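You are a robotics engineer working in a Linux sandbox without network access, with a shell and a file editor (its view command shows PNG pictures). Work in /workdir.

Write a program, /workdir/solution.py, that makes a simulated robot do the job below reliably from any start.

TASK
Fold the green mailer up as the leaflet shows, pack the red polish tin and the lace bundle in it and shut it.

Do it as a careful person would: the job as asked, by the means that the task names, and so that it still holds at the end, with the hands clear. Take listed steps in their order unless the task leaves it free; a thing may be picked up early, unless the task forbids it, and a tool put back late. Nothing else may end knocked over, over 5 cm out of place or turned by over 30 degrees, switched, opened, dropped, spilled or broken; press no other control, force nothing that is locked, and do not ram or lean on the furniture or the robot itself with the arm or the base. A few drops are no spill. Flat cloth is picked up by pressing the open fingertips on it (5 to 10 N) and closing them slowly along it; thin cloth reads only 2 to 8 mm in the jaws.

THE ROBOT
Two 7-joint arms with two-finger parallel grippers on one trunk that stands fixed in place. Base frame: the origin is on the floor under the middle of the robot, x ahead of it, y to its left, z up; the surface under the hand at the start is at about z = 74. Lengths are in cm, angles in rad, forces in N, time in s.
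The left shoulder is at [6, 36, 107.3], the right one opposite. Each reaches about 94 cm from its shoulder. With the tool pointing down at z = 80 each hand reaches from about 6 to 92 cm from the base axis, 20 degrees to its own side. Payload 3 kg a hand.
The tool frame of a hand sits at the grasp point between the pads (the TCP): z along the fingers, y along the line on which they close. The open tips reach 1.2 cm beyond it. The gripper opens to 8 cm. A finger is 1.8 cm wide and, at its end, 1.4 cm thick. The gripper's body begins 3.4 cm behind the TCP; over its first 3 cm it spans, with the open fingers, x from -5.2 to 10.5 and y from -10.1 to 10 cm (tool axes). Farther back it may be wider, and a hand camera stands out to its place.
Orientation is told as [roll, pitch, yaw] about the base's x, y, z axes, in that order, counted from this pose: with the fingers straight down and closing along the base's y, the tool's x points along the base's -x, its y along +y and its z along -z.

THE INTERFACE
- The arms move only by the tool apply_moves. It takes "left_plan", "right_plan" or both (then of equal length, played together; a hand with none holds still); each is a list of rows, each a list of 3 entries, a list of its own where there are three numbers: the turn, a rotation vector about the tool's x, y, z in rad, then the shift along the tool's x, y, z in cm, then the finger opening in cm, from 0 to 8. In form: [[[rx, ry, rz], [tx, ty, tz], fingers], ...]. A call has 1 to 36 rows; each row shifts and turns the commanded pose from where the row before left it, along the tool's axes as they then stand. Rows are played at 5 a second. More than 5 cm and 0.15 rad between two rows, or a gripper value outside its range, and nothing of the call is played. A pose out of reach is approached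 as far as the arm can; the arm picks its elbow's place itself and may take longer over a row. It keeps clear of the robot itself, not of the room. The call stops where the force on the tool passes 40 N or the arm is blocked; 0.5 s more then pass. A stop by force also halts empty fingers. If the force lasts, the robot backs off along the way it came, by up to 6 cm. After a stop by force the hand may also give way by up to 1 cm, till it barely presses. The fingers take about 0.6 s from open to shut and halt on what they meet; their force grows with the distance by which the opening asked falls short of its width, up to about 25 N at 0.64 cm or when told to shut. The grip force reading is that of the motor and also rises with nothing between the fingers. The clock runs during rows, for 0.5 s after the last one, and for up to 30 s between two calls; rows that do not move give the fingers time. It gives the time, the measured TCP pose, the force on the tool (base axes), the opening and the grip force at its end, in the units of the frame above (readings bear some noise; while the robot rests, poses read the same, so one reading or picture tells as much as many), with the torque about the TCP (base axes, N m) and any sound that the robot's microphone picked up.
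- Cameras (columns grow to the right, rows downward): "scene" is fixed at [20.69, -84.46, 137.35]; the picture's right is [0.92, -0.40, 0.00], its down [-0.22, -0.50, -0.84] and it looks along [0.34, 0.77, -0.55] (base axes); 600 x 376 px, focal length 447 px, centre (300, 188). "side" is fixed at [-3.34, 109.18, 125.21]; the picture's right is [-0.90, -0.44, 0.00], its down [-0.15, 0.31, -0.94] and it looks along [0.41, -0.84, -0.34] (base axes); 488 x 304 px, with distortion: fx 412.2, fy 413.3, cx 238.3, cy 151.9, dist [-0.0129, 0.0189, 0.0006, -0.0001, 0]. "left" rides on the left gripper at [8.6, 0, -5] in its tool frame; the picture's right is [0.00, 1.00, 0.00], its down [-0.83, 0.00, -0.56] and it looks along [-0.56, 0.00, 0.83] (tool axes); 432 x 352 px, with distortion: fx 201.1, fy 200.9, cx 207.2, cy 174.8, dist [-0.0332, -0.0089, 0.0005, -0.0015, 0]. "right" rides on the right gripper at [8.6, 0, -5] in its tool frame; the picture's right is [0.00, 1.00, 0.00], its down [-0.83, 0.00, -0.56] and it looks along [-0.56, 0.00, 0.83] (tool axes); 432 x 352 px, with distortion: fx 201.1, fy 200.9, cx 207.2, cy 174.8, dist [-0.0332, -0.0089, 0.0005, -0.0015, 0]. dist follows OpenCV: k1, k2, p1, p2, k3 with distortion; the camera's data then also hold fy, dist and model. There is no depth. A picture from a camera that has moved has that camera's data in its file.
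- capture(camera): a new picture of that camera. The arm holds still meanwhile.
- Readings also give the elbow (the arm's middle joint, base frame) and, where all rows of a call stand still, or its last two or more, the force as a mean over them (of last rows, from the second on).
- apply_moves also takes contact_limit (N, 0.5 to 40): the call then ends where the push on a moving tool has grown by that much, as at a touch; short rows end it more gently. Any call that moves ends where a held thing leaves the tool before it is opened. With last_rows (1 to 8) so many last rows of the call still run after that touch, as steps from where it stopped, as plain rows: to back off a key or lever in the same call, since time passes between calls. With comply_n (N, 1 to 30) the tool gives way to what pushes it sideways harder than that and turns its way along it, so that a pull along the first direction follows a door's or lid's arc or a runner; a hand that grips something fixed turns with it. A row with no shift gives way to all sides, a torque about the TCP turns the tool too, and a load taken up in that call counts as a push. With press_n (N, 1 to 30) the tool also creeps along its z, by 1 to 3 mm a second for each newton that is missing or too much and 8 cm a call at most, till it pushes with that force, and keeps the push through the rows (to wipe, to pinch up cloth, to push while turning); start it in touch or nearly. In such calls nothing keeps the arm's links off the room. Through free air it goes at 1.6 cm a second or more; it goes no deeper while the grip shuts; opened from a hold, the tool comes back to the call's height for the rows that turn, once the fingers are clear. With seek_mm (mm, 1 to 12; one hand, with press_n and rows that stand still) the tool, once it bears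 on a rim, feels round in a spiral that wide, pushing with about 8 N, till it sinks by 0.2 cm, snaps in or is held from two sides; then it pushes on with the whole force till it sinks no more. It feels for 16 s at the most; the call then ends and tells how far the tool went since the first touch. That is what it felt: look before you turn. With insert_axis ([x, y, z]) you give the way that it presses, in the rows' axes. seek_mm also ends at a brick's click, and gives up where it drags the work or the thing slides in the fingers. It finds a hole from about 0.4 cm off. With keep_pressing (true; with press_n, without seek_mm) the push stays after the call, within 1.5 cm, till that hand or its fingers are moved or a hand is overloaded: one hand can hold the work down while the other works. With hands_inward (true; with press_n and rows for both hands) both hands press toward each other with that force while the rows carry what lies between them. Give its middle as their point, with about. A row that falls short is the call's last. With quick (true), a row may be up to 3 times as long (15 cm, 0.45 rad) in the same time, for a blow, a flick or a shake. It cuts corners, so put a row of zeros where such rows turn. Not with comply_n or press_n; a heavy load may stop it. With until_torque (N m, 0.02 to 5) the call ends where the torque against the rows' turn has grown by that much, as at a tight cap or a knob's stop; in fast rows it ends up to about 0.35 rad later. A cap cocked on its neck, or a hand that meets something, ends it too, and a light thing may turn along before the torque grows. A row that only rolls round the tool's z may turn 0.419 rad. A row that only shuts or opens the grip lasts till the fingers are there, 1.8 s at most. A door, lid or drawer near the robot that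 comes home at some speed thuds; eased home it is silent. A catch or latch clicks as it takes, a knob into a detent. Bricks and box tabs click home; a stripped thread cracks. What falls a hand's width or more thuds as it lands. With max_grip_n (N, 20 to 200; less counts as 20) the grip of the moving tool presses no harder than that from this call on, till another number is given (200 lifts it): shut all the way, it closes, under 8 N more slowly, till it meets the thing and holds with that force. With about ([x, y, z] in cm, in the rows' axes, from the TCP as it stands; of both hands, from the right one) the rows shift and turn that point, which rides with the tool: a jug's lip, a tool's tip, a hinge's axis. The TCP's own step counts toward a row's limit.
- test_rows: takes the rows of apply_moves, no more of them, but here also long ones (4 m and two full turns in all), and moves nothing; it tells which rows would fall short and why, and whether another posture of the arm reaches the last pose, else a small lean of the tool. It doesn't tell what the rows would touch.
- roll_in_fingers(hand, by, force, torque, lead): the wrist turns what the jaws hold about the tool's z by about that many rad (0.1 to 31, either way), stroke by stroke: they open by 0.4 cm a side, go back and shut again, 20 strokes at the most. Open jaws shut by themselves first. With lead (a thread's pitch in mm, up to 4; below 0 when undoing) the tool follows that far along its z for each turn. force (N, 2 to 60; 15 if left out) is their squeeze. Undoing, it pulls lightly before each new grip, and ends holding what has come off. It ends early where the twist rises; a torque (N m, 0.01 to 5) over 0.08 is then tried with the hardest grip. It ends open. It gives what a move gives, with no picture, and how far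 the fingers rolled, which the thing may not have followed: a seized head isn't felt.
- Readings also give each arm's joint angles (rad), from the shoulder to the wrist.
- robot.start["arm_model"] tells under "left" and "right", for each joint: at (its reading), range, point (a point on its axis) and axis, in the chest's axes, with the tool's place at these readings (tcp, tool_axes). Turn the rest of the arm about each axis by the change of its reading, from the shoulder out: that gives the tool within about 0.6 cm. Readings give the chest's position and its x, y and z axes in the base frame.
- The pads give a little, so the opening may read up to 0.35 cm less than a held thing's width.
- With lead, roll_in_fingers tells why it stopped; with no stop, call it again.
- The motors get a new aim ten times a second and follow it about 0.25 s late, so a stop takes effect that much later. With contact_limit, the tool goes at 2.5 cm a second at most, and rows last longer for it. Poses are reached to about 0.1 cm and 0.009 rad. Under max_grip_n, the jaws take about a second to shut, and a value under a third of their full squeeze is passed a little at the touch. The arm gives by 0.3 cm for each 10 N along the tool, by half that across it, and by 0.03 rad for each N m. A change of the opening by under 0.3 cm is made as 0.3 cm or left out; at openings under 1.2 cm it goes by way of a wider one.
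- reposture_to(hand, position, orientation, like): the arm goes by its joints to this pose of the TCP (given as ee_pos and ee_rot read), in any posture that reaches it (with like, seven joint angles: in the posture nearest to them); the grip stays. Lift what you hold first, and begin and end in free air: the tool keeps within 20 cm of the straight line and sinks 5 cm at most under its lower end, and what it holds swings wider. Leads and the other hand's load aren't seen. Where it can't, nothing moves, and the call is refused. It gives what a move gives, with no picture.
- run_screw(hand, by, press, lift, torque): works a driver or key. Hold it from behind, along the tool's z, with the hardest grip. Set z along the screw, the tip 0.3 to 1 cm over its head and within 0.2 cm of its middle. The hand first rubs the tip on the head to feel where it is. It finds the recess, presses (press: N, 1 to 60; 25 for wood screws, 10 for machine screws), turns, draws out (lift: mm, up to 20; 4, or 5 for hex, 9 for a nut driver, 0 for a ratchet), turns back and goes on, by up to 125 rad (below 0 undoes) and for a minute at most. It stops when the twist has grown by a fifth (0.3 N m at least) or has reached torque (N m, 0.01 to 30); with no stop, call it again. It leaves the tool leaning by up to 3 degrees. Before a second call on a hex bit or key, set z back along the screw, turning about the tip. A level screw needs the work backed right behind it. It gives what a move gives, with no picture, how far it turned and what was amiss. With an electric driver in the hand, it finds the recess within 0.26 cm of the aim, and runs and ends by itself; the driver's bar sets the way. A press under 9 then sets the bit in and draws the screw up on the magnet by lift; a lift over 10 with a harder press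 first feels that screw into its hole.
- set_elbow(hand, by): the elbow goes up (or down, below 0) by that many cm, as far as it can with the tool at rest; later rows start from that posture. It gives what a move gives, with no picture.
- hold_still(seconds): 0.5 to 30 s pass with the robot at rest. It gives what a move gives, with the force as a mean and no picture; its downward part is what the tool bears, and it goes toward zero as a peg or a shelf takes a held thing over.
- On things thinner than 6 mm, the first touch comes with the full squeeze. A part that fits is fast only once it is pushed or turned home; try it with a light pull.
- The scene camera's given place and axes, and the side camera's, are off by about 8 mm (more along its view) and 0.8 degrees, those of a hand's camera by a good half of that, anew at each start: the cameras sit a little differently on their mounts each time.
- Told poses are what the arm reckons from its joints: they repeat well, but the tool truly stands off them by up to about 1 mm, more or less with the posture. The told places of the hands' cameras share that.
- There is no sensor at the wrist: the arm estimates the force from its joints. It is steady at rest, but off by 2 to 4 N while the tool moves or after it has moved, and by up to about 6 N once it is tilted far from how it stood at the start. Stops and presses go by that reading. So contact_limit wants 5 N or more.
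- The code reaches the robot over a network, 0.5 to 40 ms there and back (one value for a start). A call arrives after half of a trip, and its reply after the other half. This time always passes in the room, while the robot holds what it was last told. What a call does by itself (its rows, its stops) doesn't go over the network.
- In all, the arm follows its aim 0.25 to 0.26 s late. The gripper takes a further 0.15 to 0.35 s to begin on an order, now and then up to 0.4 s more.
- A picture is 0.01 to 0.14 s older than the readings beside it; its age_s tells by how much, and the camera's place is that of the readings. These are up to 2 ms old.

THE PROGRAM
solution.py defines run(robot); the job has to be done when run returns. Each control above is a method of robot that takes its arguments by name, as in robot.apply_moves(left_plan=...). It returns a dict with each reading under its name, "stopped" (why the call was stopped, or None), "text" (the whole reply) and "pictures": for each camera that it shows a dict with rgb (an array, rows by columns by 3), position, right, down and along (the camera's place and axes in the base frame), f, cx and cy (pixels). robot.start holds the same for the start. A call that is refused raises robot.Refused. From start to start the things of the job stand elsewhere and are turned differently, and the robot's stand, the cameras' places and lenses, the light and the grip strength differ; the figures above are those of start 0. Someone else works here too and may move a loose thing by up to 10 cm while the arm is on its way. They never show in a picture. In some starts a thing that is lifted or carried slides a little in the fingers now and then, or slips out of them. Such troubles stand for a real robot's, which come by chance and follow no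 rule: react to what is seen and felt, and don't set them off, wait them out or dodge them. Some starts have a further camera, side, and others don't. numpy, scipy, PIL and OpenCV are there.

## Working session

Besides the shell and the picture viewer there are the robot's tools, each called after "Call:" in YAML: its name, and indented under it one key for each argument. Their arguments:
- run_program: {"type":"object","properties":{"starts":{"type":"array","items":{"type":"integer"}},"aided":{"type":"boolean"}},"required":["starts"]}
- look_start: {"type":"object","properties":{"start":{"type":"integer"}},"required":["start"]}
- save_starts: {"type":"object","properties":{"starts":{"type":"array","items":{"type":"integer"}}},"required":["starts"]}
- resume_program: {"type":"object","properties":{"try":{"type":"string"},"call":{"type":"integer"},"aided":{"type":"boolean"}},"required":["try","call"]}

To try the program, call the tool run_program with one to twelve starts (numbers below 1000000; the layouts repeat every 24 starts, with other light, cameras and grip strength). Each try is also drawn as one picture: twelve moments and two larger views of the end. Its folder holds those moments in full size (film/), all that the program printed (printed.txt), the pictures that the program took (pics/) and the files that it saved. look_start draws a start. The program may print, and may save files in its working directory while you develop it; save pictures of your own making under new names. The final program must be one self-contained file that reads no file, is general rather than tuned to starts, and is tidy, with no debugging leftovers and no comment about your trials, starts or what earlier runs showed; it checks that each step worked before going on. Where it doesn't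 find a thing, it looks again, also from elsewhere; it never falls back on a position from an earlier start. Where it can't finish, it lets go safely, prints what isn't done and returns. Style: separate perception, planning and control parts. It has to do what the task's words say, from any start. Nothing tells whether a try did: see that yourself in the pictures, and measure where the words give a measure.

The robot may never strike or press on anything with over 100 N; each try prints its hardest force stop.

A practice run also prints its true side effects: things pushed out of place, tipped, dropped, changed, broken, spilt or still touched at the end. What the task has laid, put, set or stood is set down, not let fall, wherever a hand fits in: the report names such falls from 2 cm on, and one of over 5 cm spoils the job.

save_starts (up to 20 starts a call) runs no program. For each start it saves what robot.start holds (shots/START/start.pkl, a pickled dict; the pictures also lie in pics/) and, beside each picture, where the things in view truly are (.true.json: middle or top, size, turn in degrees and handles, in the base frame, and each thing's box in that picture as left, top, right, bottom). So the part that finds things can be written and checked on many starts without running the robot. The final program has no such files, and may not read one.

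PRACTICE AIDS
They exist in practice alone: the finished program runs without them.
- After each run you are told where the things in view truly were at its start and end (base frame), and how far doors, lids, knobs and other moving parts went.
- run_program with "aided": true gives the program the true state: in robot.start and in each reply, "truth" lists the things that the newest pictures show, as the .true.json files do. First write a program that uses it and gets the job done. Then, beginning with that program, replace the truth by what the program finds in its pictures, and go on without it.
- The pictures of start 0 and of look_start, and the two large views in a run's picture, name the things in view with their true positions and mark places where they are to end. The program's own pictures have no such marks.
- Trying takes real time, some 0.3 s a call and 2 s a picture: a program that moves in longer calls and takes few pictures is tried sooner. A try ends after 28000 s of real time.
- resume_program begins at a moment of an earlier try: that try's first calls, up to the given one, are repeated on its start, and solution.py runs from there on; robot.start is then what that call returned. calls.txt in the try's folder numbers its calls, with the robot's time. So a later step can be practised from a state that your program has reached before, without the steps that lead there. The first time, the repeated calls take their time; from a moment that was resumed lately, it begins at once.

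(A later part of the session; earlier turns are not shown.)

View /workdir/tmp/a.png

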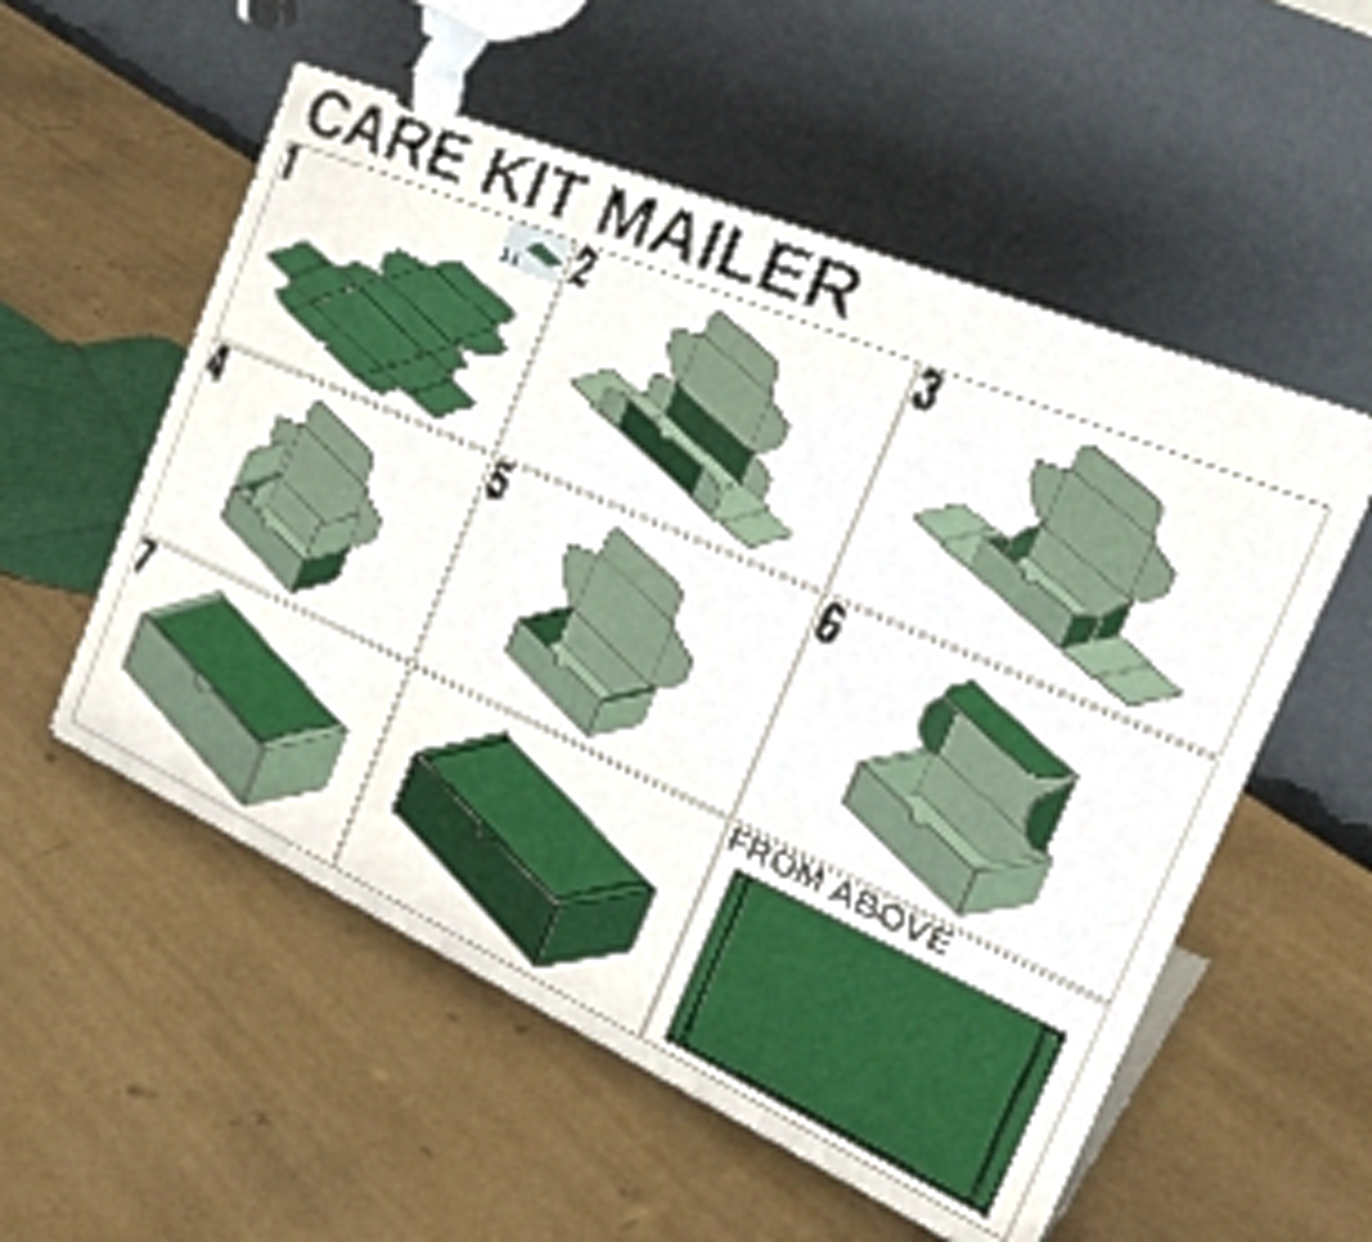

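```bash
cd /workdir; python3 - <<'E'
import json,glob,pickle,numpy as np,collections
np.set_printoptions(precision=2,suppress=True)
G=collections.defaultdict(list)
for i in range(24):
    T={}
    for f in glob.glob(f'shots/{i}/pics/*.true.json'):
        for t in json.load(open(f))['things']: T[t['name']]=t
    s=pickle.load(open(f'shots/{i}/start.pkl','rb'))
    m=T['green mailer']
    a=np.radians(m['yaw']+90)
    print(i,m['centre'],m['size'],'yaw+90 %.0f'%(m['yaw']+90),'tin',T['red polish tin']['centre'],T['red polish tin']['size'],'lace',T['lace bundle']['centre'],T['lace bundle']['size'],T['lace bundle']['yaw'],len(s['pictures']), s['left_ee_pos'],s['right_ee_pos'],s['chest position'][2])
    R=np.array([[np.cos(a),-np.sin(a),0],[np.sin(a),np.cos(a),0],[0,0,1]])
    for n,t in T.items():
        if 'pivot' in t:
            G[n].append(np.r_[R.T@(np.array(t['centre'])-m['centre']),R.T@(np.array(t['pivot'])-m['centre']),R.T@t['axis'],R.T@(np.array(t['handles'][0])-m['centre']) if 'handles' in t else [0,0,0],t['now'],t['shut_open']])
        if 'inside' in n: G[n].append(np.r_[R.T@(np.array(t['top'])-m['centre']),t['size']])
for n,v in sorted(G.items()):
    v=np.array(v); print(n,len(v),v.mean(0),v.std(0).max())
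E
```

```text
0 [45.2, 10.8, 74.1] [19.6, 11.3, 0.3] yaw+90 18 tin [51.6, 37.5, 75.0] [5.4, 5.4, 2.0] lace [63.2, -5.1, 74.8] [10.2, 2.4, 1.7] -134.0 4 [42.86, 38.09, 105.95] [65.32, -3.95, 97.94] 107.32
1 [36.1, 15.2, 74.1] [19.6, 11.3, 0.3] yaw+90 -11 tin [46.0, 44.6, 75.0] [5.4, 5.4, 2.0] lace [31.0, -27.7, 74.8] [10.2, 2.4, 1.7] -114.0 4 [53.49, 41.25, 101.24] [52.36, -3.58, 99.84] 107.28
2 [37.9, -9.0, 74.1] [19.6, 11.3, 0.3] yaw+90 20 tin [40.4, 20.0, 75.0] [5.4, 5.4, 2.0] lace [43.0, -40.1, 74.8] [10.2, 2.4, 1.7] -10.0 4 [47.85, 7.83, 98.45] [47.81, -39.58, 99.04] 107.31
3 [48.9, 0.7, 74.1] [19.6, 11.3, 0.3] yaw+90 -15 tin [37.0, 31.4, 75.0] [5.4, 5.4, 2.0] lace [39.7, -38.5, 74.8] [10.2, 2.4, 1.7] 166.0 4 [62.79, 20.38, 106.21] [55.8, -21.05, 106.61] 107.29
4 [58.8, 7.1, 74.1] [19.6, 11.3, 0.3] yaw+90 21 tin [69.5, 38.4, 75.0] [5.4, 5.4, 2.0] lace [57.2, -29.5, 74.8] [10.2, 2.4, 1.7] -106.0 4 [33.74, 67.55, 98.01] [59.44, -22.14, 104.19] 107.29
5 [41.1, -2.9, 74.1] [19.6, 11.3, 0.3] yaw+90 -26 tin [60.8, 14.4, 75.0] [5.4, 5.4, 2.0] lace [43.9, -31.8, 74.8] [10.2, 2.4, 1.7] 168.0 4 [51.94, 19.5, 104.75] [48.4, -26.63, 104.7] 107.3
6 [60.2, 6.4, 74.1] [19.6, 11.3, 0.3] yaw+90 -17 tin [39.2, 31.8, 75.0] [5.4, 5.4, 2.0] lace [63.4, -25.1, 74.8] [10.2, 2.4, 1.7] -164.0 4 [43.57, 28.5, 101.8] [58.86, -14.12, 100.76] 107.31
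7 [51.4, -6.1, 74.1] [19.6, 11.3, 0.3] yaw+90 -16 tin [32.7, 30.9, 75.0] [5.4, 5.4, 2.0] lace [31.3, -23.5, 74.8] [10.2, 2.4, 1.7] -19.0 4 [53.64, 16.82, 100.96] [60.74, -32.5, 99.42] 107.31
8 [36.2, 13.1, 74.1] [19.6, 11.3, 0.3] yaw+90 1 tin [54.9, 34.0, 75.0] [5.4, 5.4, 2.0] lace [46.4, -27.3, 74.8] [10.2, 2.4, 1.7] -149.0 4 [56.0, 33.45, 99.77] [64.4, -17.54, 106.19] 107.32
9 [56.8, -2.3, 74.1] [19.6, 11.3, 0.3] yaw+90 -71 tin [35.7, 28.0, 75.0] [5.4, 5.4, 2.0] lace [46.5, -35.4, 74.8] [10.2, 2.4, 1.7] -51.0 4 [60.23, 26.72, 105.92] [50.87, -23.46, 103.55] 107.3
10 [41.2, -2.3, 74.1] [19.6, 11.3, 0.3] yaw+90 7 tin [48.1, 31.0, 75.0] [5.4, 5.4, 2.0] lace [47.3, -33.5, 74.8] [10.2, 2.4, 1.7] 84.0 4 [51.12, 20.83, 102.7] [53.61, -22.35, 104.61] 107.31
11 [62.7, 10.0, 74.1] [19.6, 11.3, 0.3] yaw+90 265 tin [46.9, 38.6, 75.0] [5.4, 5.4, 2.0] lace [63.5, -34.2, 74.8] [10.2, 2.4, 1.7] 172.0 4 [48.16, 32.52, 102.67] [63.81, -15.35, 101.36] 107.31
12 [40.9, -5.8, 74.1] [19.6, 11.3, 0.3] yaw+90 -33 tin [49.5, 28.5, 75.0] [5.4, 5.4, 2.0] lace [40.7, -33.5, 74.8] [10.2, 2.4, 1.7] 159.0 4 [58.56, 16.29, 103.0] [48.91, -32.92, 105.94] 107.32
13 [51.3, 9.3, 74.1] [19.6, 11.3, 0.3] yaw+90 7 tin [58.0, 37.8, 75.0] [5.4, 5.4, 2.0] lace [46.5, -24.9, 74.8] [10.2, 2.4, 1.7] -71.0 4 [55.78, 39.64, 103.06] [64.74, -11.84, 101.94] 107.31
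14 [51.5, 13.9, 74.1] [19.6, 11.3, 0.3] yaw+90 -18 tin [43.6, 38.0, 75.0] [5.4, 5.4, 2.0] lace [58.6, -27.9, 74.8] [10.2, 2.4, 1.7] -2.0 4 [48.18, 37.5, 99.45] [40.81, -4.61, 106.01] 107.3
15 [60.6, -3.2, 74.1] [19.6, 11.3, 0.3] yaw+90 42 tin [54.9, 27.0, 75.0] [5.4, 5.4, 2.0] lace [55.6, -26.7, 74.8] [10.2, 2.4, 1.7] -2.0 4 [48.44, 17.83, 104.51] [61.81, -27.19, 102.44] 107.3
16 [44.8, 4.0, 74.1] [19.6, 11.3, 0.3] yaw+90 -15 tin [38.6, 31.1, 75.0] [5.4, 5.4, 2.0] lace [30.0, -27.7, 74.8] [10.2, 2.4, 1.7] -136.0 4 [56.34, 24.94, 97.89] [60.28, -24.49, 105.53] 107.3
17 [58.5, 4.9, 74.1] [19.6, 11.3, 0.3] yaw+90 66 tin [36.1, 23.4, 75.0] [5.4, 5.4, 2.0] lace [62.3, -19.7, 74.8] [10.2, 2.4, 1.7] -25.0 4 [58.88, 36.19, 105.78] [66.37, -20.6, 106.64] 107.31
18 [43.8, -13.4, 74.1] [19.6, 11.3, 0.3] yaw+90 -8 tin [66.3, 5.8, 75.0] [5.4, 5.4, 2.0] lace [37.0, -40.6, 74.8] [10.2, 2.4, 1.7] 150.0 4 [59.54, 11.46, 102.21] [44.68, -43.16, 107.33] 107.31
19 [45.0, -11.1, 74.1] [19.6, 11.3, 0.3] yaw+90 121 tin [44.2, 27.6, 75.0] [5.4, 5.4, 2.0] lace [53.5, -33.6, 74.8] [10.2, 2.4, 1.7] -28.0 4 [62.1, 19.65, 104.49] [55.32, -41.07, 98.84] 107.31
20 [52.4, -9.2, 74.1] [19.6, 11.3, 0.3] yaw+90 119 tin [65.8, 25.8, 75.0] [5.4, 5.4, 2.0] lace [55.7, -30.8, 74.8] [10.2, 2.4, 1.7] 176.0 4 [51.89, 11.06, 103.0] [46.69, -29.48, 104.23] 107.31
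21 [55.3, 9.7, 74.1] [19.6, 11.3, 0.3] yaw+90 153 tin [62.4, 41.3, 75.0] [5.4, 5.4, 2.0] lace [36.3, -34.9, 74.8] [10.2, 2.4, 1.7] 18.0 4 [56.4, 38.54, 107.52] [56.68, -14.09, 100.02] 107.29
22 [54.4, 1.3, 74.1] [19.6, 11.3, 0.3] yaw+90 7 tin [65.2, 25.1, 75.0] [5.4, 5.4, 2.0] lace [53.3, -37.0, 74.8] [10.2, 2.4, 1.7] -75.0 4 [48.39, 22.56, 97.59] [49.75, -25.67, 102.06] 107.3
23 [45.3, 2.1, 74.1] [19.6, 11.3, 0.3] yaw+90 115 tin [38.9, 41.0, 75.0] [5.4, 5.4, 2.0] lace [40.7, -28.3, 74.8] [10.2, 2.4, 1.7] -73.0 4 [44.54, 27.54, 106.06] [51.6, -19.94, 100.8] 107.32
green mailer back wall 17 [ 8.8   0.01  0.    5.64  0.01  0.    0.   -1.    0.    0.    0.    0.
  0.   90.    0.  ] 0.05983662269664507
green mailer front wall 13 [-8.77  0.01  0.   -5.65 -0.    0.    0.    1.    0.    0.    0.    0.
  0.   90.    0.  ] 0.06863999545352775
green mailer inside 24 [ 0.41  0.01  0.2  15.2   8.6 ] 0.049724824311638105
green mailer left back ear 19 [ 8.66 12.01  0.    8.87  9.49  0.    1.    0.    0.    8.26 13.96  0.
  0.   90.    0.  ] 0.06540888704808231
green mailer left front ear 16 [-8.66 12.    0.   -8.87  9.49  0.    1.   -0.    0.   -8.25 13.94  0.
  0.   90.    0.  ] 0.07060261162620914
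green mailer left inner wall 20 [ 0.   19.92  0.    0.01 16.81  0.    1.    0.    0.    0.   22.24  0.
  0.   90.    0.  ] 0.10035506702901943
green mailer left lid wing 15 [17.48 11.04  0.   17.25  8.74  0.    1.    0.    0.   18.6  13.31  0.
  0.   90.    0.  ] 0.09150483967061898
green mailer left outer wall 18 [ 0.02 12.99  0.    0.01  9.83  0.    1.   -0.    0.    0.    0.    0.
  0.   90.    0.  ] 0.06067481898671012
green mailer left wall top 20 [ 0.   16.49  0.    0.   16.12  0.    1.    0.    0.    0.    0.    0.
  0.   90.    0.  ] 0.08493636717591795
green mailer lid 14 [17.45  0.    0.   11.94 -0.    0.    0.   -1.    0.    0.    0.    0.
  0.   90.    0.  ] 0.08648396209868692
green mailer right back ear 20 [  8.66 -11.99   0.     8.86  -9.48   0.    -1.     0.     0.     8.27
 -13.93   0.     0.    90.     0.  ] 0.06712174254825423
green mailer right front ear 11 [ -8.67 -11.99   0.    -8.87  -9.49   0.    -1.     0.     0.    -8.28
 -13.92   0.     0.    90.     0.  ] 0.09385174771618071
green mailer right inner wall 19 [ -0.   -19.91   0.    -0.   -16.8    0.    -1.    -0.     0.     0.01
 -22.23   0.     0.    90.     0.  ] 0.09837789863298355
green mailer right lid wing 19 [ 17.48 -11.02   0.    17.28  -8.7    0.    -1.    -0.     0.    18.62
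 -13.3    0.     0.    90.     0.  ] 0.09337157274854771
green mailer right outer wall 20 [ -0.   -12.98   0.     0.    -9.83   0.    -1.     0.     0.     0.
   0.     0.     0.    90.     0.  ] 0.0711601369184538
green mailer right wall top 21 [  0.   -16.48   0.    -0.   -16.12   0.    -1.    -0.     0.     0.
   0.     0.     0.    90.     0.  ] 0.08846639574577667
green mailer tuck flap 10 [25.72  0.03  0.   22.91  0.03  0.    0.   -1.    0.   27.73  0.04  0.
  0.   90.    0.  ] 0.1210332503064974
```

```bash
mkdir -p /workdir/dev; cd /workdir; cat > dev/lib0.py <<'E'
import numpy as np, time, json
from scipy.spatial.transform import Rotation as Rot
np.set_printoptions(precision=2, suppress=True, linewidth=160)
R0 = np.diag([-1., 1., -1.])
def rpy(r): return Rot.from_euler('xyz', r).as_matrix() @ R0
def Rx(d): return Rot.from_euler('x', d, degrees=True).as_matrix()
def Ry(d): return Rot.from_euler('y', d, degrees=True).as_matrix()
def Rz(d): return Rot.from_euler('z', d, degrees=True).as_matrix()
class Bot:
    def __init__(s, robot):
        s.r = robot; s.last = robot.start; s.truth = {}
        s.p = {}; s.R = {}; s.g = {}
        for h in ('left', 'right'):
            s.sync(h); s.g[h] = float(np.clip(s.last[h + '_opening'], 0, 8))
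        s.note(robot.start)
    def note(s, rep):
        if 'left_ee_pos' in rep: s.last = rep
        for t in rep.get('truth', []) or []: s.truth[t['name'].replace('green mailer ', '')] = t
        s.fresh = [t['name'].replace('green mailer ', '') for t in rep.get('truth', []) or []]
    def sync(s, h):
        s.p[h] = np.array(s.last[h + '_ee_pos'], float); s.R[h] = rpy(s.last[h + '_ee_rot'])
    def rows(s, h, pts):
        p, R = s.p[h], s.R[h]; out = []
        for (q, Q, g) in pts:
            out.append([Rot.from_matrix(R.T @ Q).as_rotvec().tolist(), (R.T @ (q - p)).tolist(), float(g)])
            p, R = q, Q
        return out
    def move(s, step=3.0, turn=0.12, opts=None, **ways):
        """ways: hand -> list of (p,R,g) waypoints, equal length"""
        ways = {h: (w if isinstance(w, list) else [w]) for h, w in ways.items()}
        n = len(next(iter(ways.values()))); dense = {h: [] for h in ways}
        cur = {h: (s.p[h], s.R[h], s.g[h]) for h in ways}
        for i in range(n):
            k = 1; tg = {}
            for h in ways:
                p, R, g = ways[h][i]
                p = cur[h][0] if p is None else np.array(p, float); R = cur[h][1] if R is None else R; g = cur[h][2] if g is None else g
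                tg[h] = (p, R, g)
                k = max(k, int(np.ceil(np.linalg.norm(p - cur[h][0]) / step - 1e-6)), int(np.ceil(Rot.from_matrix(cur[h][1].T @ R).magnitude() / turn - 1e-6)))
            for h in ways:
                p0, Ra, g0 = cur[h]; p, R, g = tg[h]; rv = Rot.from_matrix(Ra.T @ R).as_rotvec()
                for j in range(1, k + 1):
                    dense[h].append((p0 + (p - p0) * j / k, Ra @ Rot.from_rotvec(rv * j / k).as_matrix(), g))
            cur = tg
        N = len(next(iter(dense.values())))
        for a in range(0, N, 36):
            kw = {h + '_plan': s.rows(h, dense[h][a:a + 36]) for h in ways}
            rep = s.r.apply_moves(**kw, **(opts or {})); s.note(rep)
            for h in ways:
                s.p[h], s.R[h], s.g[h] = dense[h][a:a + 36][-1]
            if rep['stopped']:
                print('STOPPED', rep['stopped'])
                for h in ways: s.sync(h)
                break
        return rep
    def cap(s, *cams):
        for c in cams: s.note(s.r.capture(camera=c))
    def st(s, tag=''):
        l = s.last
        for h in ('left', 'right'):
            print(tag, h[0], np.array(l[h + '_ee_pos']), 'err', np.array(l[h + '_ee_pos']) - s.p[h], 'F', np.array(l[h + '_ft_force']), 'open', l[h + '_opening'], 'gf', l[h + '_finger_force'], 'q', np.array(l[h+'_joint angles']))
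    def angles(s):
        print('   ', {k: s.truth[k]['now'] for k in s.fresh if 'now' in s.truth[k]}, [(s.truth[k]['centre'], s.truth[k]['yaw'], s.truth[k]['tilt']) for k in s.fresh if k == 'green mailer'])
E
cat dev/lib0.py > solution.py; cat >> solution.py <<'E'
def run(robot):
    b = Bot(robot)
    print(robot.start.keys()); print(dir(robot))
    t0=time.time()
    m = b.truth['green mailer']; c = np.array(m['centre'])
    # camera straight down
    R = Ry(34.2) @ R0
    off = R @ np.array([8.6,0,-5])
    rep = b.move(right=([50,-35,105],R0,8), left=(c+[8,0,33]-off, R, 8))
    print(rep['text']); print(rep.keys(), rep['pictures'].keys(), time.time()-t0); b.st(); b.angles()
    b.cap('left'); b.angles(); print(time.time()-t0)
    for d in ([0,12,18],[0,-12,18],[18,0,18],[-3,0,18]):
        b.move(left=(c+d-off,R,8)); b.cap('left'); b.angles()
    b.move(left=([45,18,100],R0,8), right=([45,-12,90],Rz(90)@R0,3))
    b.move(left=([45,8,96],Rz(-90)@Ry(-45)@R0,8)); b.cap('left','scene','side'); b.st()
    print(time.time()-t0)
E
```

```text
(no output)
```

Call:
run_program:
  starts: [10]
  aided: true

```text
start 10: the program ran to its end; ended at 18 s after 15 calls; force stops 0; side effects: none; picture: runs/003_start10/film.png
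truly, at the start (base frame, cm): green mailer middle [41.2, -2.3, 74.1], turned -83.0 degrees; red polish tin middle [48.1, 31.0, 75.0], turned -94.0 degrees; green mailer inside top [41.6, -2.3, 74.3], turned -83.0 degrees; lace bundle middle [47.3, -33.5, 74.8], turned 84.0 degrees; green mailer left back ear middle [48.2, 10.7, 74.1], turned to 0.0 degrees (shut 90.0, open 0.0); green mailer left lid wing middle [57.1, 10.8, 74.1], turned to 0.0 degrees (shut 90.0, open 0.0); green mailer left inner wall middle [38.7, 17.4, 74.1], turned to 0.0 degrees (shut 90.0, open 0.0); green mailer left wall top middle [39.1, 14.0, 74.1], turned to 0.0 degrees (shut 90.0, open 0.0); green mailer right back ear middle [51.3, -13.1, 74.1], turned to 0.0 degrees (shut 90.0, open 0.0); green mailer right inner wall middle [43.7, -22.1, 74.1], turned to 0.0 degrees (shut 90.0, open 0.0); green mailer right wall top middle [43.2, -18.7, 74.1], turned to 0.0 degrees (shut 90.0, open 0.0); green mailer left outer wall middle [39.5, 10.6, 74.1], turned to -0.0 degrees (shut 90.0, open 0.0); green mailer right lid wing middle [59.9, -11.1, 74.1], turned to 0.0 degrees (shut 90.0, open 0.0); green mailer right outer wall middle [42.8, -15.2, 74.1], turned to -0.0 degrees (shut 90.0, open 0.0); leaflet middle [69.8, -42.1, 87.3], turned -92.0 degrees; green mailer back wall middle [49.9, -1.2, 74.1], turned to -0.0 degrees (shut 90.0, open 0.0)
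truly, at the end (base frame, cm): green mailer middle [41.2, -2.3, 74.1], turned -83.0 degrees; red polish tin middle [48.1, 31.0, 75.0], turned -94.0 degrees; green mailer inside top [41.6, -2.3, 74.3], turned -83.0 degrees; lace bundle middle [47.3, -33.5, 74.8], turned 84.0 degrees; green mailer right outer wall middle [42.8, -15.2, 74.1], turned to -0.0 degrees (shut 90.0, open 0.0); green mailer right back ear middle [51.3, -13.1, 74.1], turned to 0.0 degrees (shut 90.0, open 0.0); green mailer right wall top middle [43.2, -18.7, 74.1], turned to 0.0 degrees (shut 90.0, open 0.0); green mailer right inner wall middle [43.7, -22.1, 74.1], turned to 0.0 degrees (shut 90.0, open 0.0); green mailer right front ear middle [34.1, -15.3, 74.1], turned to -0.0 degrees (shut 90.0, open 0.0); green mailer back wall middle [49.9, -1.2, 74.1], turned to -0.0 degrees (shut 90.0, open 0.0); green mailer right lid wing middle [59.9, -11.1, 74.1], turned to 0.0 degrees (shut 90.0, open 0.0); green mailer front wall middle [32.4, -3.4, 74.1], turned to 0.0 degrees (shut 90.0, open 0.0); green mailer left back ear middle [48.2, 10.7, 74.1], turned to 0.0 degrees (shut 90.0, open 0.0); green mailer left outer wall middle [39.5, 10.6, 74.1], turned to -0.0 degrees (shut 90.0, open 0.0); green mailer left wall top middle [39.1, 14.0, 74.1], turned to 0.0 degrees (shut 90.0, open 0.0); green mailer lid middle [58.5, -0.1, 74.1], turned to -0.0 degrees (shut 90.0, open 0.0)
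truly, parts that move: green mailer left back ear turns from 90 (shut) to 0 (open) degrees: 0 at the start, 0 to 0 on the way, 0 at the end; green mailer left lid wing turns from 90 (shut) to 0 (open) degrees: 0 at the start, 0 to 0 on the way, 0 at the end; green mailer left inner wall turns from 90 (shut) to 0 (open) degrees: 0 at the start, 0 to 0 on the way, 0 at the end; green mailer left wall top turns from 90 (shut) to 0 (open) degrees: 0 at the start, 0 to 0 on the way, 0 at the end; green mailer right back ear turns from 90 (shut) to 0 (open) degrees: 0 at the start, 0 to 0 on the way, 0 at the end; green mailer right inner wall turns from 90 (shut) to 0 (open) degrees: 0 at the start, 0 to 0 on the way, 0 at the end; green mailer right wall top turns from 90 (shut) to 0 (open) degrees: 0 at the start, 0 to 0 on the way, 0 at the end; green mailer left outer wall turns from 90 (shut) to 0 (open) degrees: -0 at the start, -0 to -0 on the way, -0 at the end
_force', 'right_joint angles', 'right_elbow', "left joints allow a turn about the tool's z of", "right joints allow a turn about the tool's z of", 'chest position', 'chest axes', 'truth', 'pictures']) dict_keys([]) 1.263779878616333
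 l [53.5  -2.27 98.11] err [-0.    0.03 -0.02] F [-0.7  1.3  1.7] open 8.0 gf 0.0 q [0.39 0.61 0.24 1.42 0.2  1.62 0.58]
 r [ 49.99 -34.96 105.06] err [-0.01  0.04  0.06] F [-0.4  0.3 -1.7] open 8.0 gf 0.1 q [ 0.07 -0.3  -0.04  2.45 -0.01  0.99  0.03]
    {'back wall': -0.0, 'lid': -0.0, 'right lid wing': 0.0, 'right back ear': 0.0, 'tuck flap': -0.0, 'left lid wing': 0.0, 'left back ear': 0.0, 'right outer wall': -0.0, 'left outer wall': -0.0, 'right wall top': 0.0, 'front wall': 0.0} [([41.2, -2.3, 74.1], -83.0, 0)]
    {'back wall': -0.0, 'lid': -0.0, 'right lid wing': 0.0, 'right back ear': 0.0, 'tuck flap': -0.0, 'left lid wing': 0.0, 'left back ear': 0.0, 'right outer wall': -0.0, 'left outer wall': -0.0, 'right wall top': 0.0, 'front wall': 0.0} [([41.2, -2.3, 74.1], -83.0, 0)]
1.6897497177124023
    {'left back ear': 0.0, 'left outer wall': -0.0, 'left wall top': 0.0, 'left inner wall': 0.0, 'left lid wing': 0.0, 'back wall': -0.0, 'left front ear': -0.0, 'lid': -0.0, 'front wall': 0.0, 'tuck flap': -0.0, 'right back ear': 0.0, 'right outer wall': -0.0} [([41.2, -2.3, 74.1], -83.0, 0)]
    {'right outer wall': -0.0, 'right wall top': 0.0, 'right back ear': 0.0, 'right inner wall': 0.0, 'right front ear': -0.0, 'back wall': -0.0, 'right lid wing': 0.0, 'front wall': 0.0, 'lid': -0.0, 'left back ear': 0.0, 'left outer wall': -0.0, 'tuck flap': -0.0} [([41.2, -2.3, 74.1], -83.0, 0)]
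    {'tuck flap': -0.0, 'lid': -0.0, 'right lid wing': 0.0, 'back wall': -0.0, 'left lid wing': 0.0, 'right back ear': 0.0, 'left back ear': 0.0, 'right outer wall': -0.0, 'right wall top': 0.0, 'left outer wall': -0.0, 'right inner wall': 0.0} [([41.2, -2.3, 74.1], -83.0, 0)]
    {'back wall': -0.0, 'front wall': 0.0, 'right outer wall': -0.0, 'left outer wall': -0.0, 'right back ear': 0.0, 'left back ear': 0.0, 'right front ear': -0.0, 'left front ear': -0.0, 'lid': -0.0, 'right wall top': 0.0, 'left wall top': 0.0, 'right lid wing': 0.0} [([41.2, -2.3, 74.1], -83.0, 0)]
 l [44.99  7.93 96.01] err [-0.01 -0.07  0.01] F [ 1.  -3.2 -2.5] open 8.0 gf 0.0 q [ 0.87 -0.08 -0.38  2.56  1.29  0.68 -2.15]
 r [ 45.01 -12.    90.04] err [0.01 0.   0.04] F [ 0.2 -0.4 -0.5] open 2.98 gf 0.0 q [ 0.43  0.03  0.13  2.54 -0.01  0.57 -1.01]
13.401069641113281
```

```bash
cd /workdir; ls -R runs/003_start10 | head -60; head -c 2500 runs/003_start10/printed.txt; cat runs/003_start10/calls.txt
```

```text
runs/003_start10:
calls.txt
film
film.png
pics
printed.txt
solution.py

runs/003_start10/film:
00_0s.png
01_0s.png
02_6s.png
03_6s.png
04_6s.png
05_14s.png
06_14s.png
07_18s.png
08_18s.png
09_18s.png
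10_18s.png
11_18s.png

runs/003_start10/pics:
000_left.json
000_left.png
000_right.json
000_right.png
000_scene.json
000_scene.png
000_side.json
000_side.png
002_left.json
002_left.png
004_left.json
004_left.png
007_left.json
007_left.png
009_left.json
009_left.png
011_left.json
011_left.png
015_left.json
015_left.png
016_scene.json
016_scene.png
017_side.json
017_side.png
dict_keys(['stopped', 'text', 'time_s', 'left_ee_pos', 'left_ee_rot', 'left_ft_force', 'left_wrist_torque', 'left_opening', 'left_finger_force', 'left_joint angles', 'left_elbow', 'right_ee_pos', 'right_ee_rot', 'right_ft_force', 'right_wrist_torque', 'right_opening', 'right_finger_force', 'right_joint angles', 'right_elbow', 'chest position', 'chest axes', 'truth', 'pictures', 'arm_model'])
['Refused', '__class__', '__delattr__', '__dict__', '__dir__', '__doc__', '__eq__', '__firstlineno__', '__format__', '__ge__', '__getattr__', '__getattribute__', '__getstate__', '__gt__', '__hash__', '__init__', '__init_subclass__', '__le__', '__lt__', '__module__', '__ne__', '__new__', '__reduce__', '__reduce_ex__', '__repr__', '__setattr__', '__sizeof__', '__static_attributes__', '__str__', '__subclasshook__', '__weakref__', '_answer', '_n', 'start']
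time_s: 2.1
left_ee_pos: [53.5, -2.27, 98.11]
left_ee_rot: [0.004, 0.599, 0.0]
left_ft_force: [-0.7, 1.3, 1.7]
left_wrist_torque: [-0.12, -0.01, 0.09]
left_opening: 8.0
left_finger_force: 0.0
left_joint angles: [0.391, 0.613, 0.241, 1.422, 0.195, 1.62, 0.583]
left_elbow: [28.08, 24.8, 128.5]
right_ee_pos: [49.99, -34.96, 105.06]
right_ee_rot: [0.002, -0.001, 0.0]
right_ft_force: [-0.4, 0.3, -1.7]
right_wrist_torque: [0.06, 0.06, -0.03]
right_opening: 8.0
right_finger_force: 0.1
right_joint angles: [0.066, -0.3, -0.044, 2.45, -0.014, 0.988, 0.033]
right_elbow: [4.6, -36.51, 139.9]
left joints allow a turn about the tool's z of: [4.887, -1.571]
right joints allow a turn about the tool's z of: [2.094, -3.84]
chest position: [-0.02, 0.02, 107.31]
chest axes: [[1.0, -0.0001, 0.0], [0.0001, 1.0, -0.0003], [0.0, 0.0003, 1.0]]
dict_keys(['stopped', 'text', 'time_s', 'left_ee_pos', 'left_ee_rot', 'left_ft_force', 'left_wrist_torque', 'left_opening', 'left_finger_force', 'left_joint angles', 'left_elbow', 'right_ee_pos', 'right_ee_rot', 'right_ft_force', 'right_wrist_torque', 'right_opening', 'right_finger_force', 'right_joint angles', 'right_elbow', "left joints allow a turn about the tool's z of", "right joints allow a turn about the tool's z of", 'chest position', 'chest axes', 'truth', 'pictures']) dict_keys([]) 1.263779878616333
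 l [53.5  -2.27 98.11] err [-0.    0.03 -0.02] F [-0.7  1.3  1.7] open 8.0 gf 0.0 q [0.39 0.61 0.24 1.42 0.2  1.62 0.58]
 r [ 49.99 -34.96 105.06] err [-0.01  0.04  0.06] F [-0.4  0.3 -1.7] open 8.0 gf 0.1 q [ 0.07 -0.3  -0.04  2.45 -0.01  0.99  0.03]
    {'back wall': -0.0, 'lid': -0.0, 'right lid wi1 2.1 s apply_moves
2 2.2 s capture
3 4.1 s apply_moves
4 4.2 s capture
5 6.3 s apply_moves
6 6.3 s capture
7 8.5 s apply_moves
8 8.5 s capture
9 10.6 s apply_moves
10 10.6 s capture
11 13.9 s apply_moves
12 17.6 s apply_moves
13 17.6 s capture
14 17.6 s capture
15 17.7 s capture
```

View /workdir/runs/003_start10/film.png

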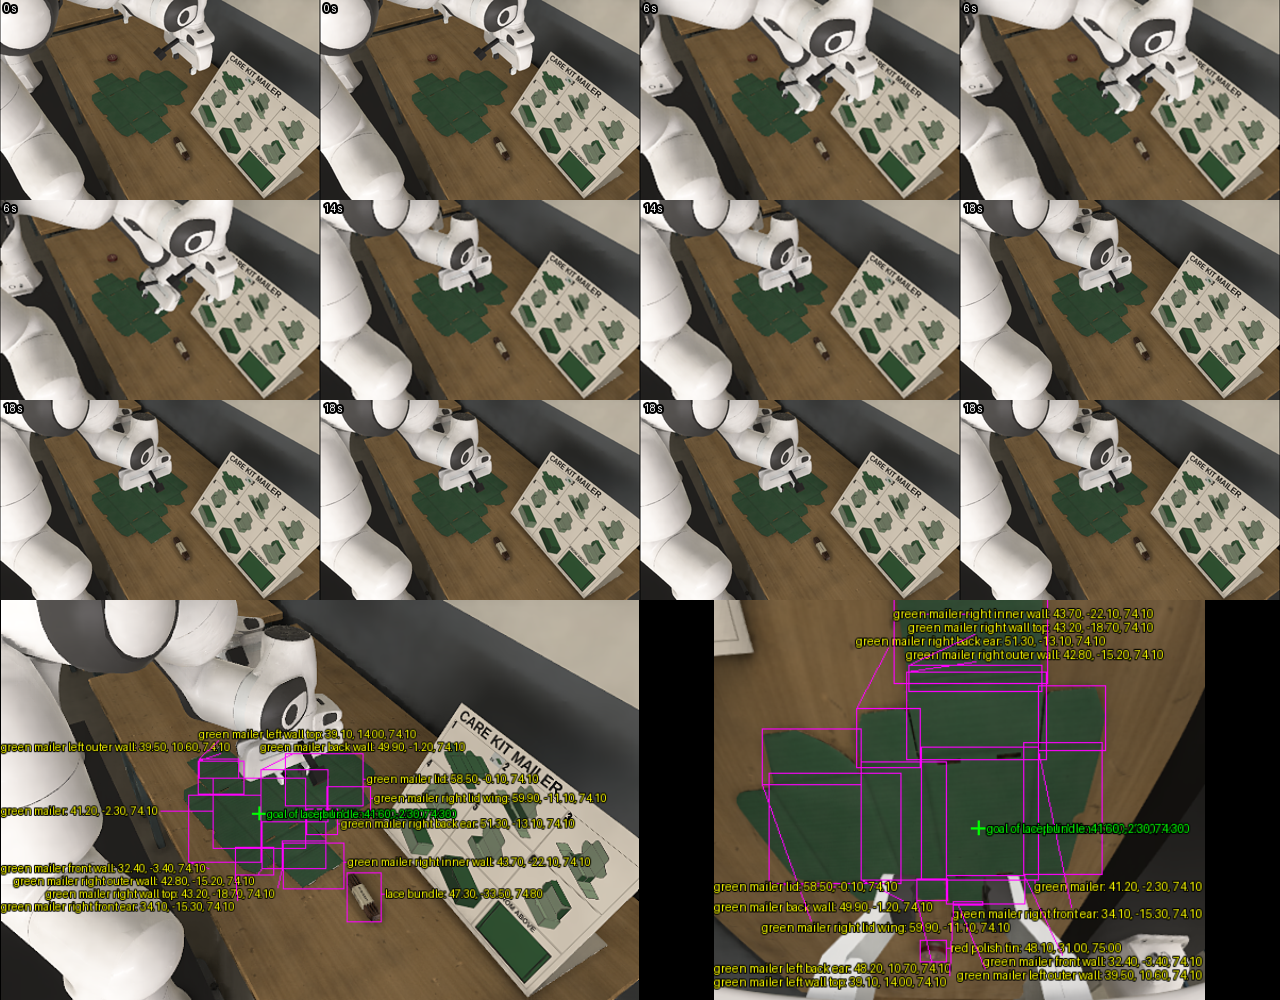

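```bash
cd /workdir; cat > dev/vis.py <<'E'
import cv2,numpy as np,json,glob,os,sys
def load(path):
    d=json.load(open(path.replace('.png','.json'))); d['rgb']=cv2.imread(path)[...,::-1].copy()
    for k in ('position','right','down','along'): d[k]=np.array(d[k])
    return d
def project(c,P):
    d=P-c['position']; z=d@c['along']; x=d@c['right']/z; y=d@c['down']/z
    if 'dist' in c:
        k1,k2,p1,p2,k3=c['dist']; r=x*x+y*y; s=1+k1*r+k2*r*r+k3*r**3
        bad=r>2.5
        x,y=x*s+2*p1*x*y+p2*(r+2*x*x),y*s+p1*(r+2*y*y)+2*p2*x*y
        x=np.where(bad,99,x)
    x=np.where(z>0,x,99)
    return np.stack([c['cx']+c['f']*x,c['cy']+c.get('fy',c['f'])*y],-1)
def ortho(c,org,ang,xr,yr,res,z):
    X,Y=np.meshgrid(np.arange(*xr,res),np.arange(yr[1],yr[0],-res))
    a=np.radians(ang); P=np.stack([org[0]+X*np.cos(a)-Y*np.sin(a),org[1]+X*np.sin(a)+Y*np.cos(a),X*0+z],-1)
    uv=project(c,P).astype(np.float32)
    return cv2.remap(c['rgb'],uv[...,0],uv[...,1],cv2.INTER_CUBIC)
E
python3 - <<'E'
import sys; sys.path.insert(0,'dev')
from vis import *
out=[]
for n,xr,yr in (('002',(-14,30),(-25,25)),('004',(-14,30),(-25,25))):
    c=load(f'runs/003_start10/pics/{n}_left.png')
    o=ortho(c,(41.2,-2.3),7,xr,yr,0.05,74.25)
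    o=np.clip(o*2.0,0,255).astype(np.uint8)
    for x in range(-10,30,5): cv2.line(o,(int((x-xr[0])/.05),0),(int((x-xr[0])/.05),8),(255,255,0)); cv2.putText(o,str(x),(int((x-xr[0])/.05),20),0,.4,(255,255,0))
    for y in range(-20,25,5): cv2.line(o,(0,int((yr[1]-y)/.05)),(8,int((yr[1]-y)/.05)),(255,255,0)); cv2.putText(o,str(y),(10,int((yr[1]-y)/.05)),0,.4,(255,255,0))
    out.append(o)
cv2.imwrite('tmp/a.png',np.hstack(out)[...,::-1])
E
```

```text
(no output)
```

View /workdir/tmp/a.png

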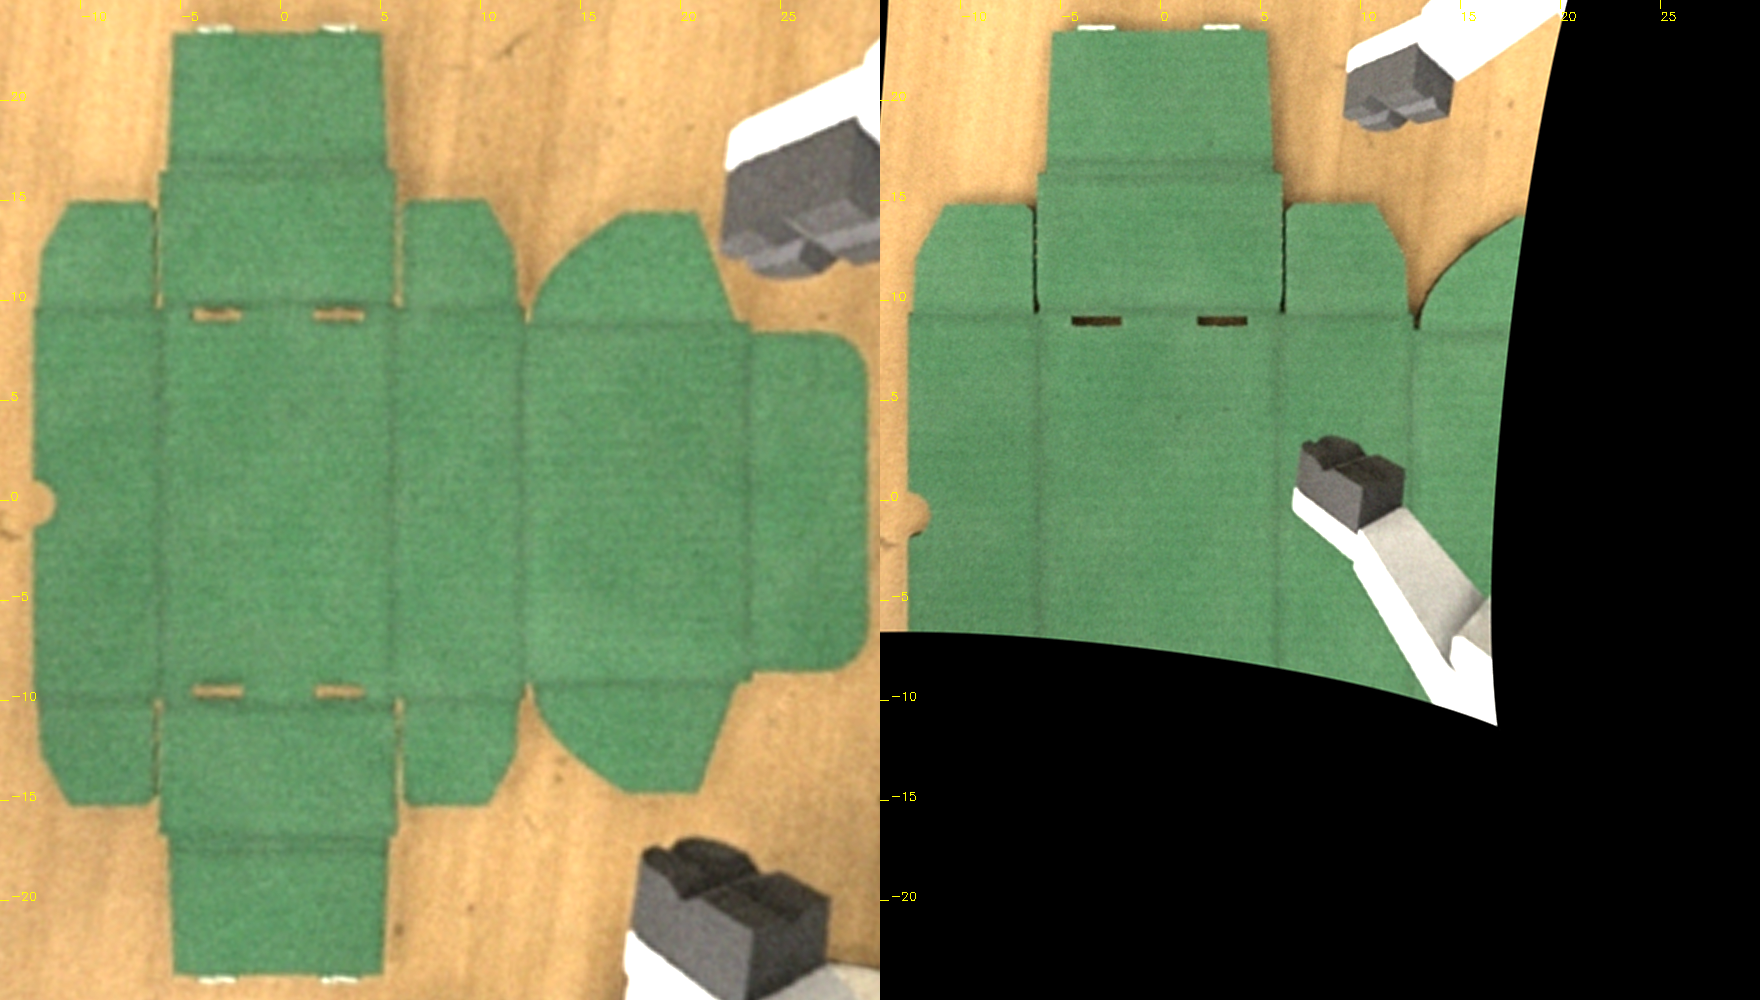

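```bash
cd /workdir; cat >> dev/lib0.py <<'E'
class Fr:
    def __init__(s, b):
        m = b.truth['green mailer']; s.o = np.array([m['centre'][0], m['centre'][1], 74.0]); s.R = Rz(m['yaw'] + 90)
    def P(s, *p): return s.o + s.R @ np.array(p, float)
    def tip(s, p, R, g=0., off=(0, 0, 1.2)):
        Rw = s.R @ R
        return (s.P(*p) - Rw @ np.array(off, float), Rw, g)
E
cat dev/lib0.py > solution.py; cat >> solution.py <<'E'
def run(robot):
    b = Bot(robot); M = Fr(b)
    RL = Rx(-25) @ Rz(-90) @ R0
    RR = Rx(0) @ Rz(90) @ R0
    b.move(left=M.tip((1,7,12),RL), right=M.tip((-14.5,-6,12),RR)); b.st()
    b.move(left=M.tip((1,7,1.5),RL), right=M.tip((-14.5,-6,1.0),RR)); b.st()
    r=b.move(right=M.tip((-14.5,-6,-0.6),RR), step=0.1, opts=dict(contact_limit=5)); b.st('touch'); print(r['text'][:300])
    zt = b.last['right_ee_pos'][2]-1.2-74; print('zt',zt)
    b.move(right=M.tip((-14.5,-6,0.1),RR)); b.st('up')
    r=b.move(left=M.tip((1,7,-0.6),RL), step=0.1, opts=dict(contact_limit=12)); b.st('hold')
    b.move(left=[(None,None,None)]*3); b.st('hold')
    for x in np.arange(-13.6,-12.95,0.1):
        b.move(right=M.tip((x,-6,0.1),RR)); print(x, np.array(b.last['right_ft_force']), np.array(b.last['left_ft_force']))
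    b.cap('scene'); b.angles()
    for a in (5,10,20,30,45,60):
        ar=np.radians(a)
        b.move(right=M.tip((-5.65-6.25*np.cos(ar)-1.4+0.3,-6,0.1+6.25*np.sin(ar)*0.7),RR),step=0.3); print(a, np.array(b.last['right_ft_force']), np.array(b.last['left_ft_force']))
        b.cap('scene'); b.angles()
    b.cap('side','left','right')
    b.move(right=M.tip((-15,-6,3),RR),step=1); b.cap('scene'); b.angles()
E
```

```text
(no output)
```

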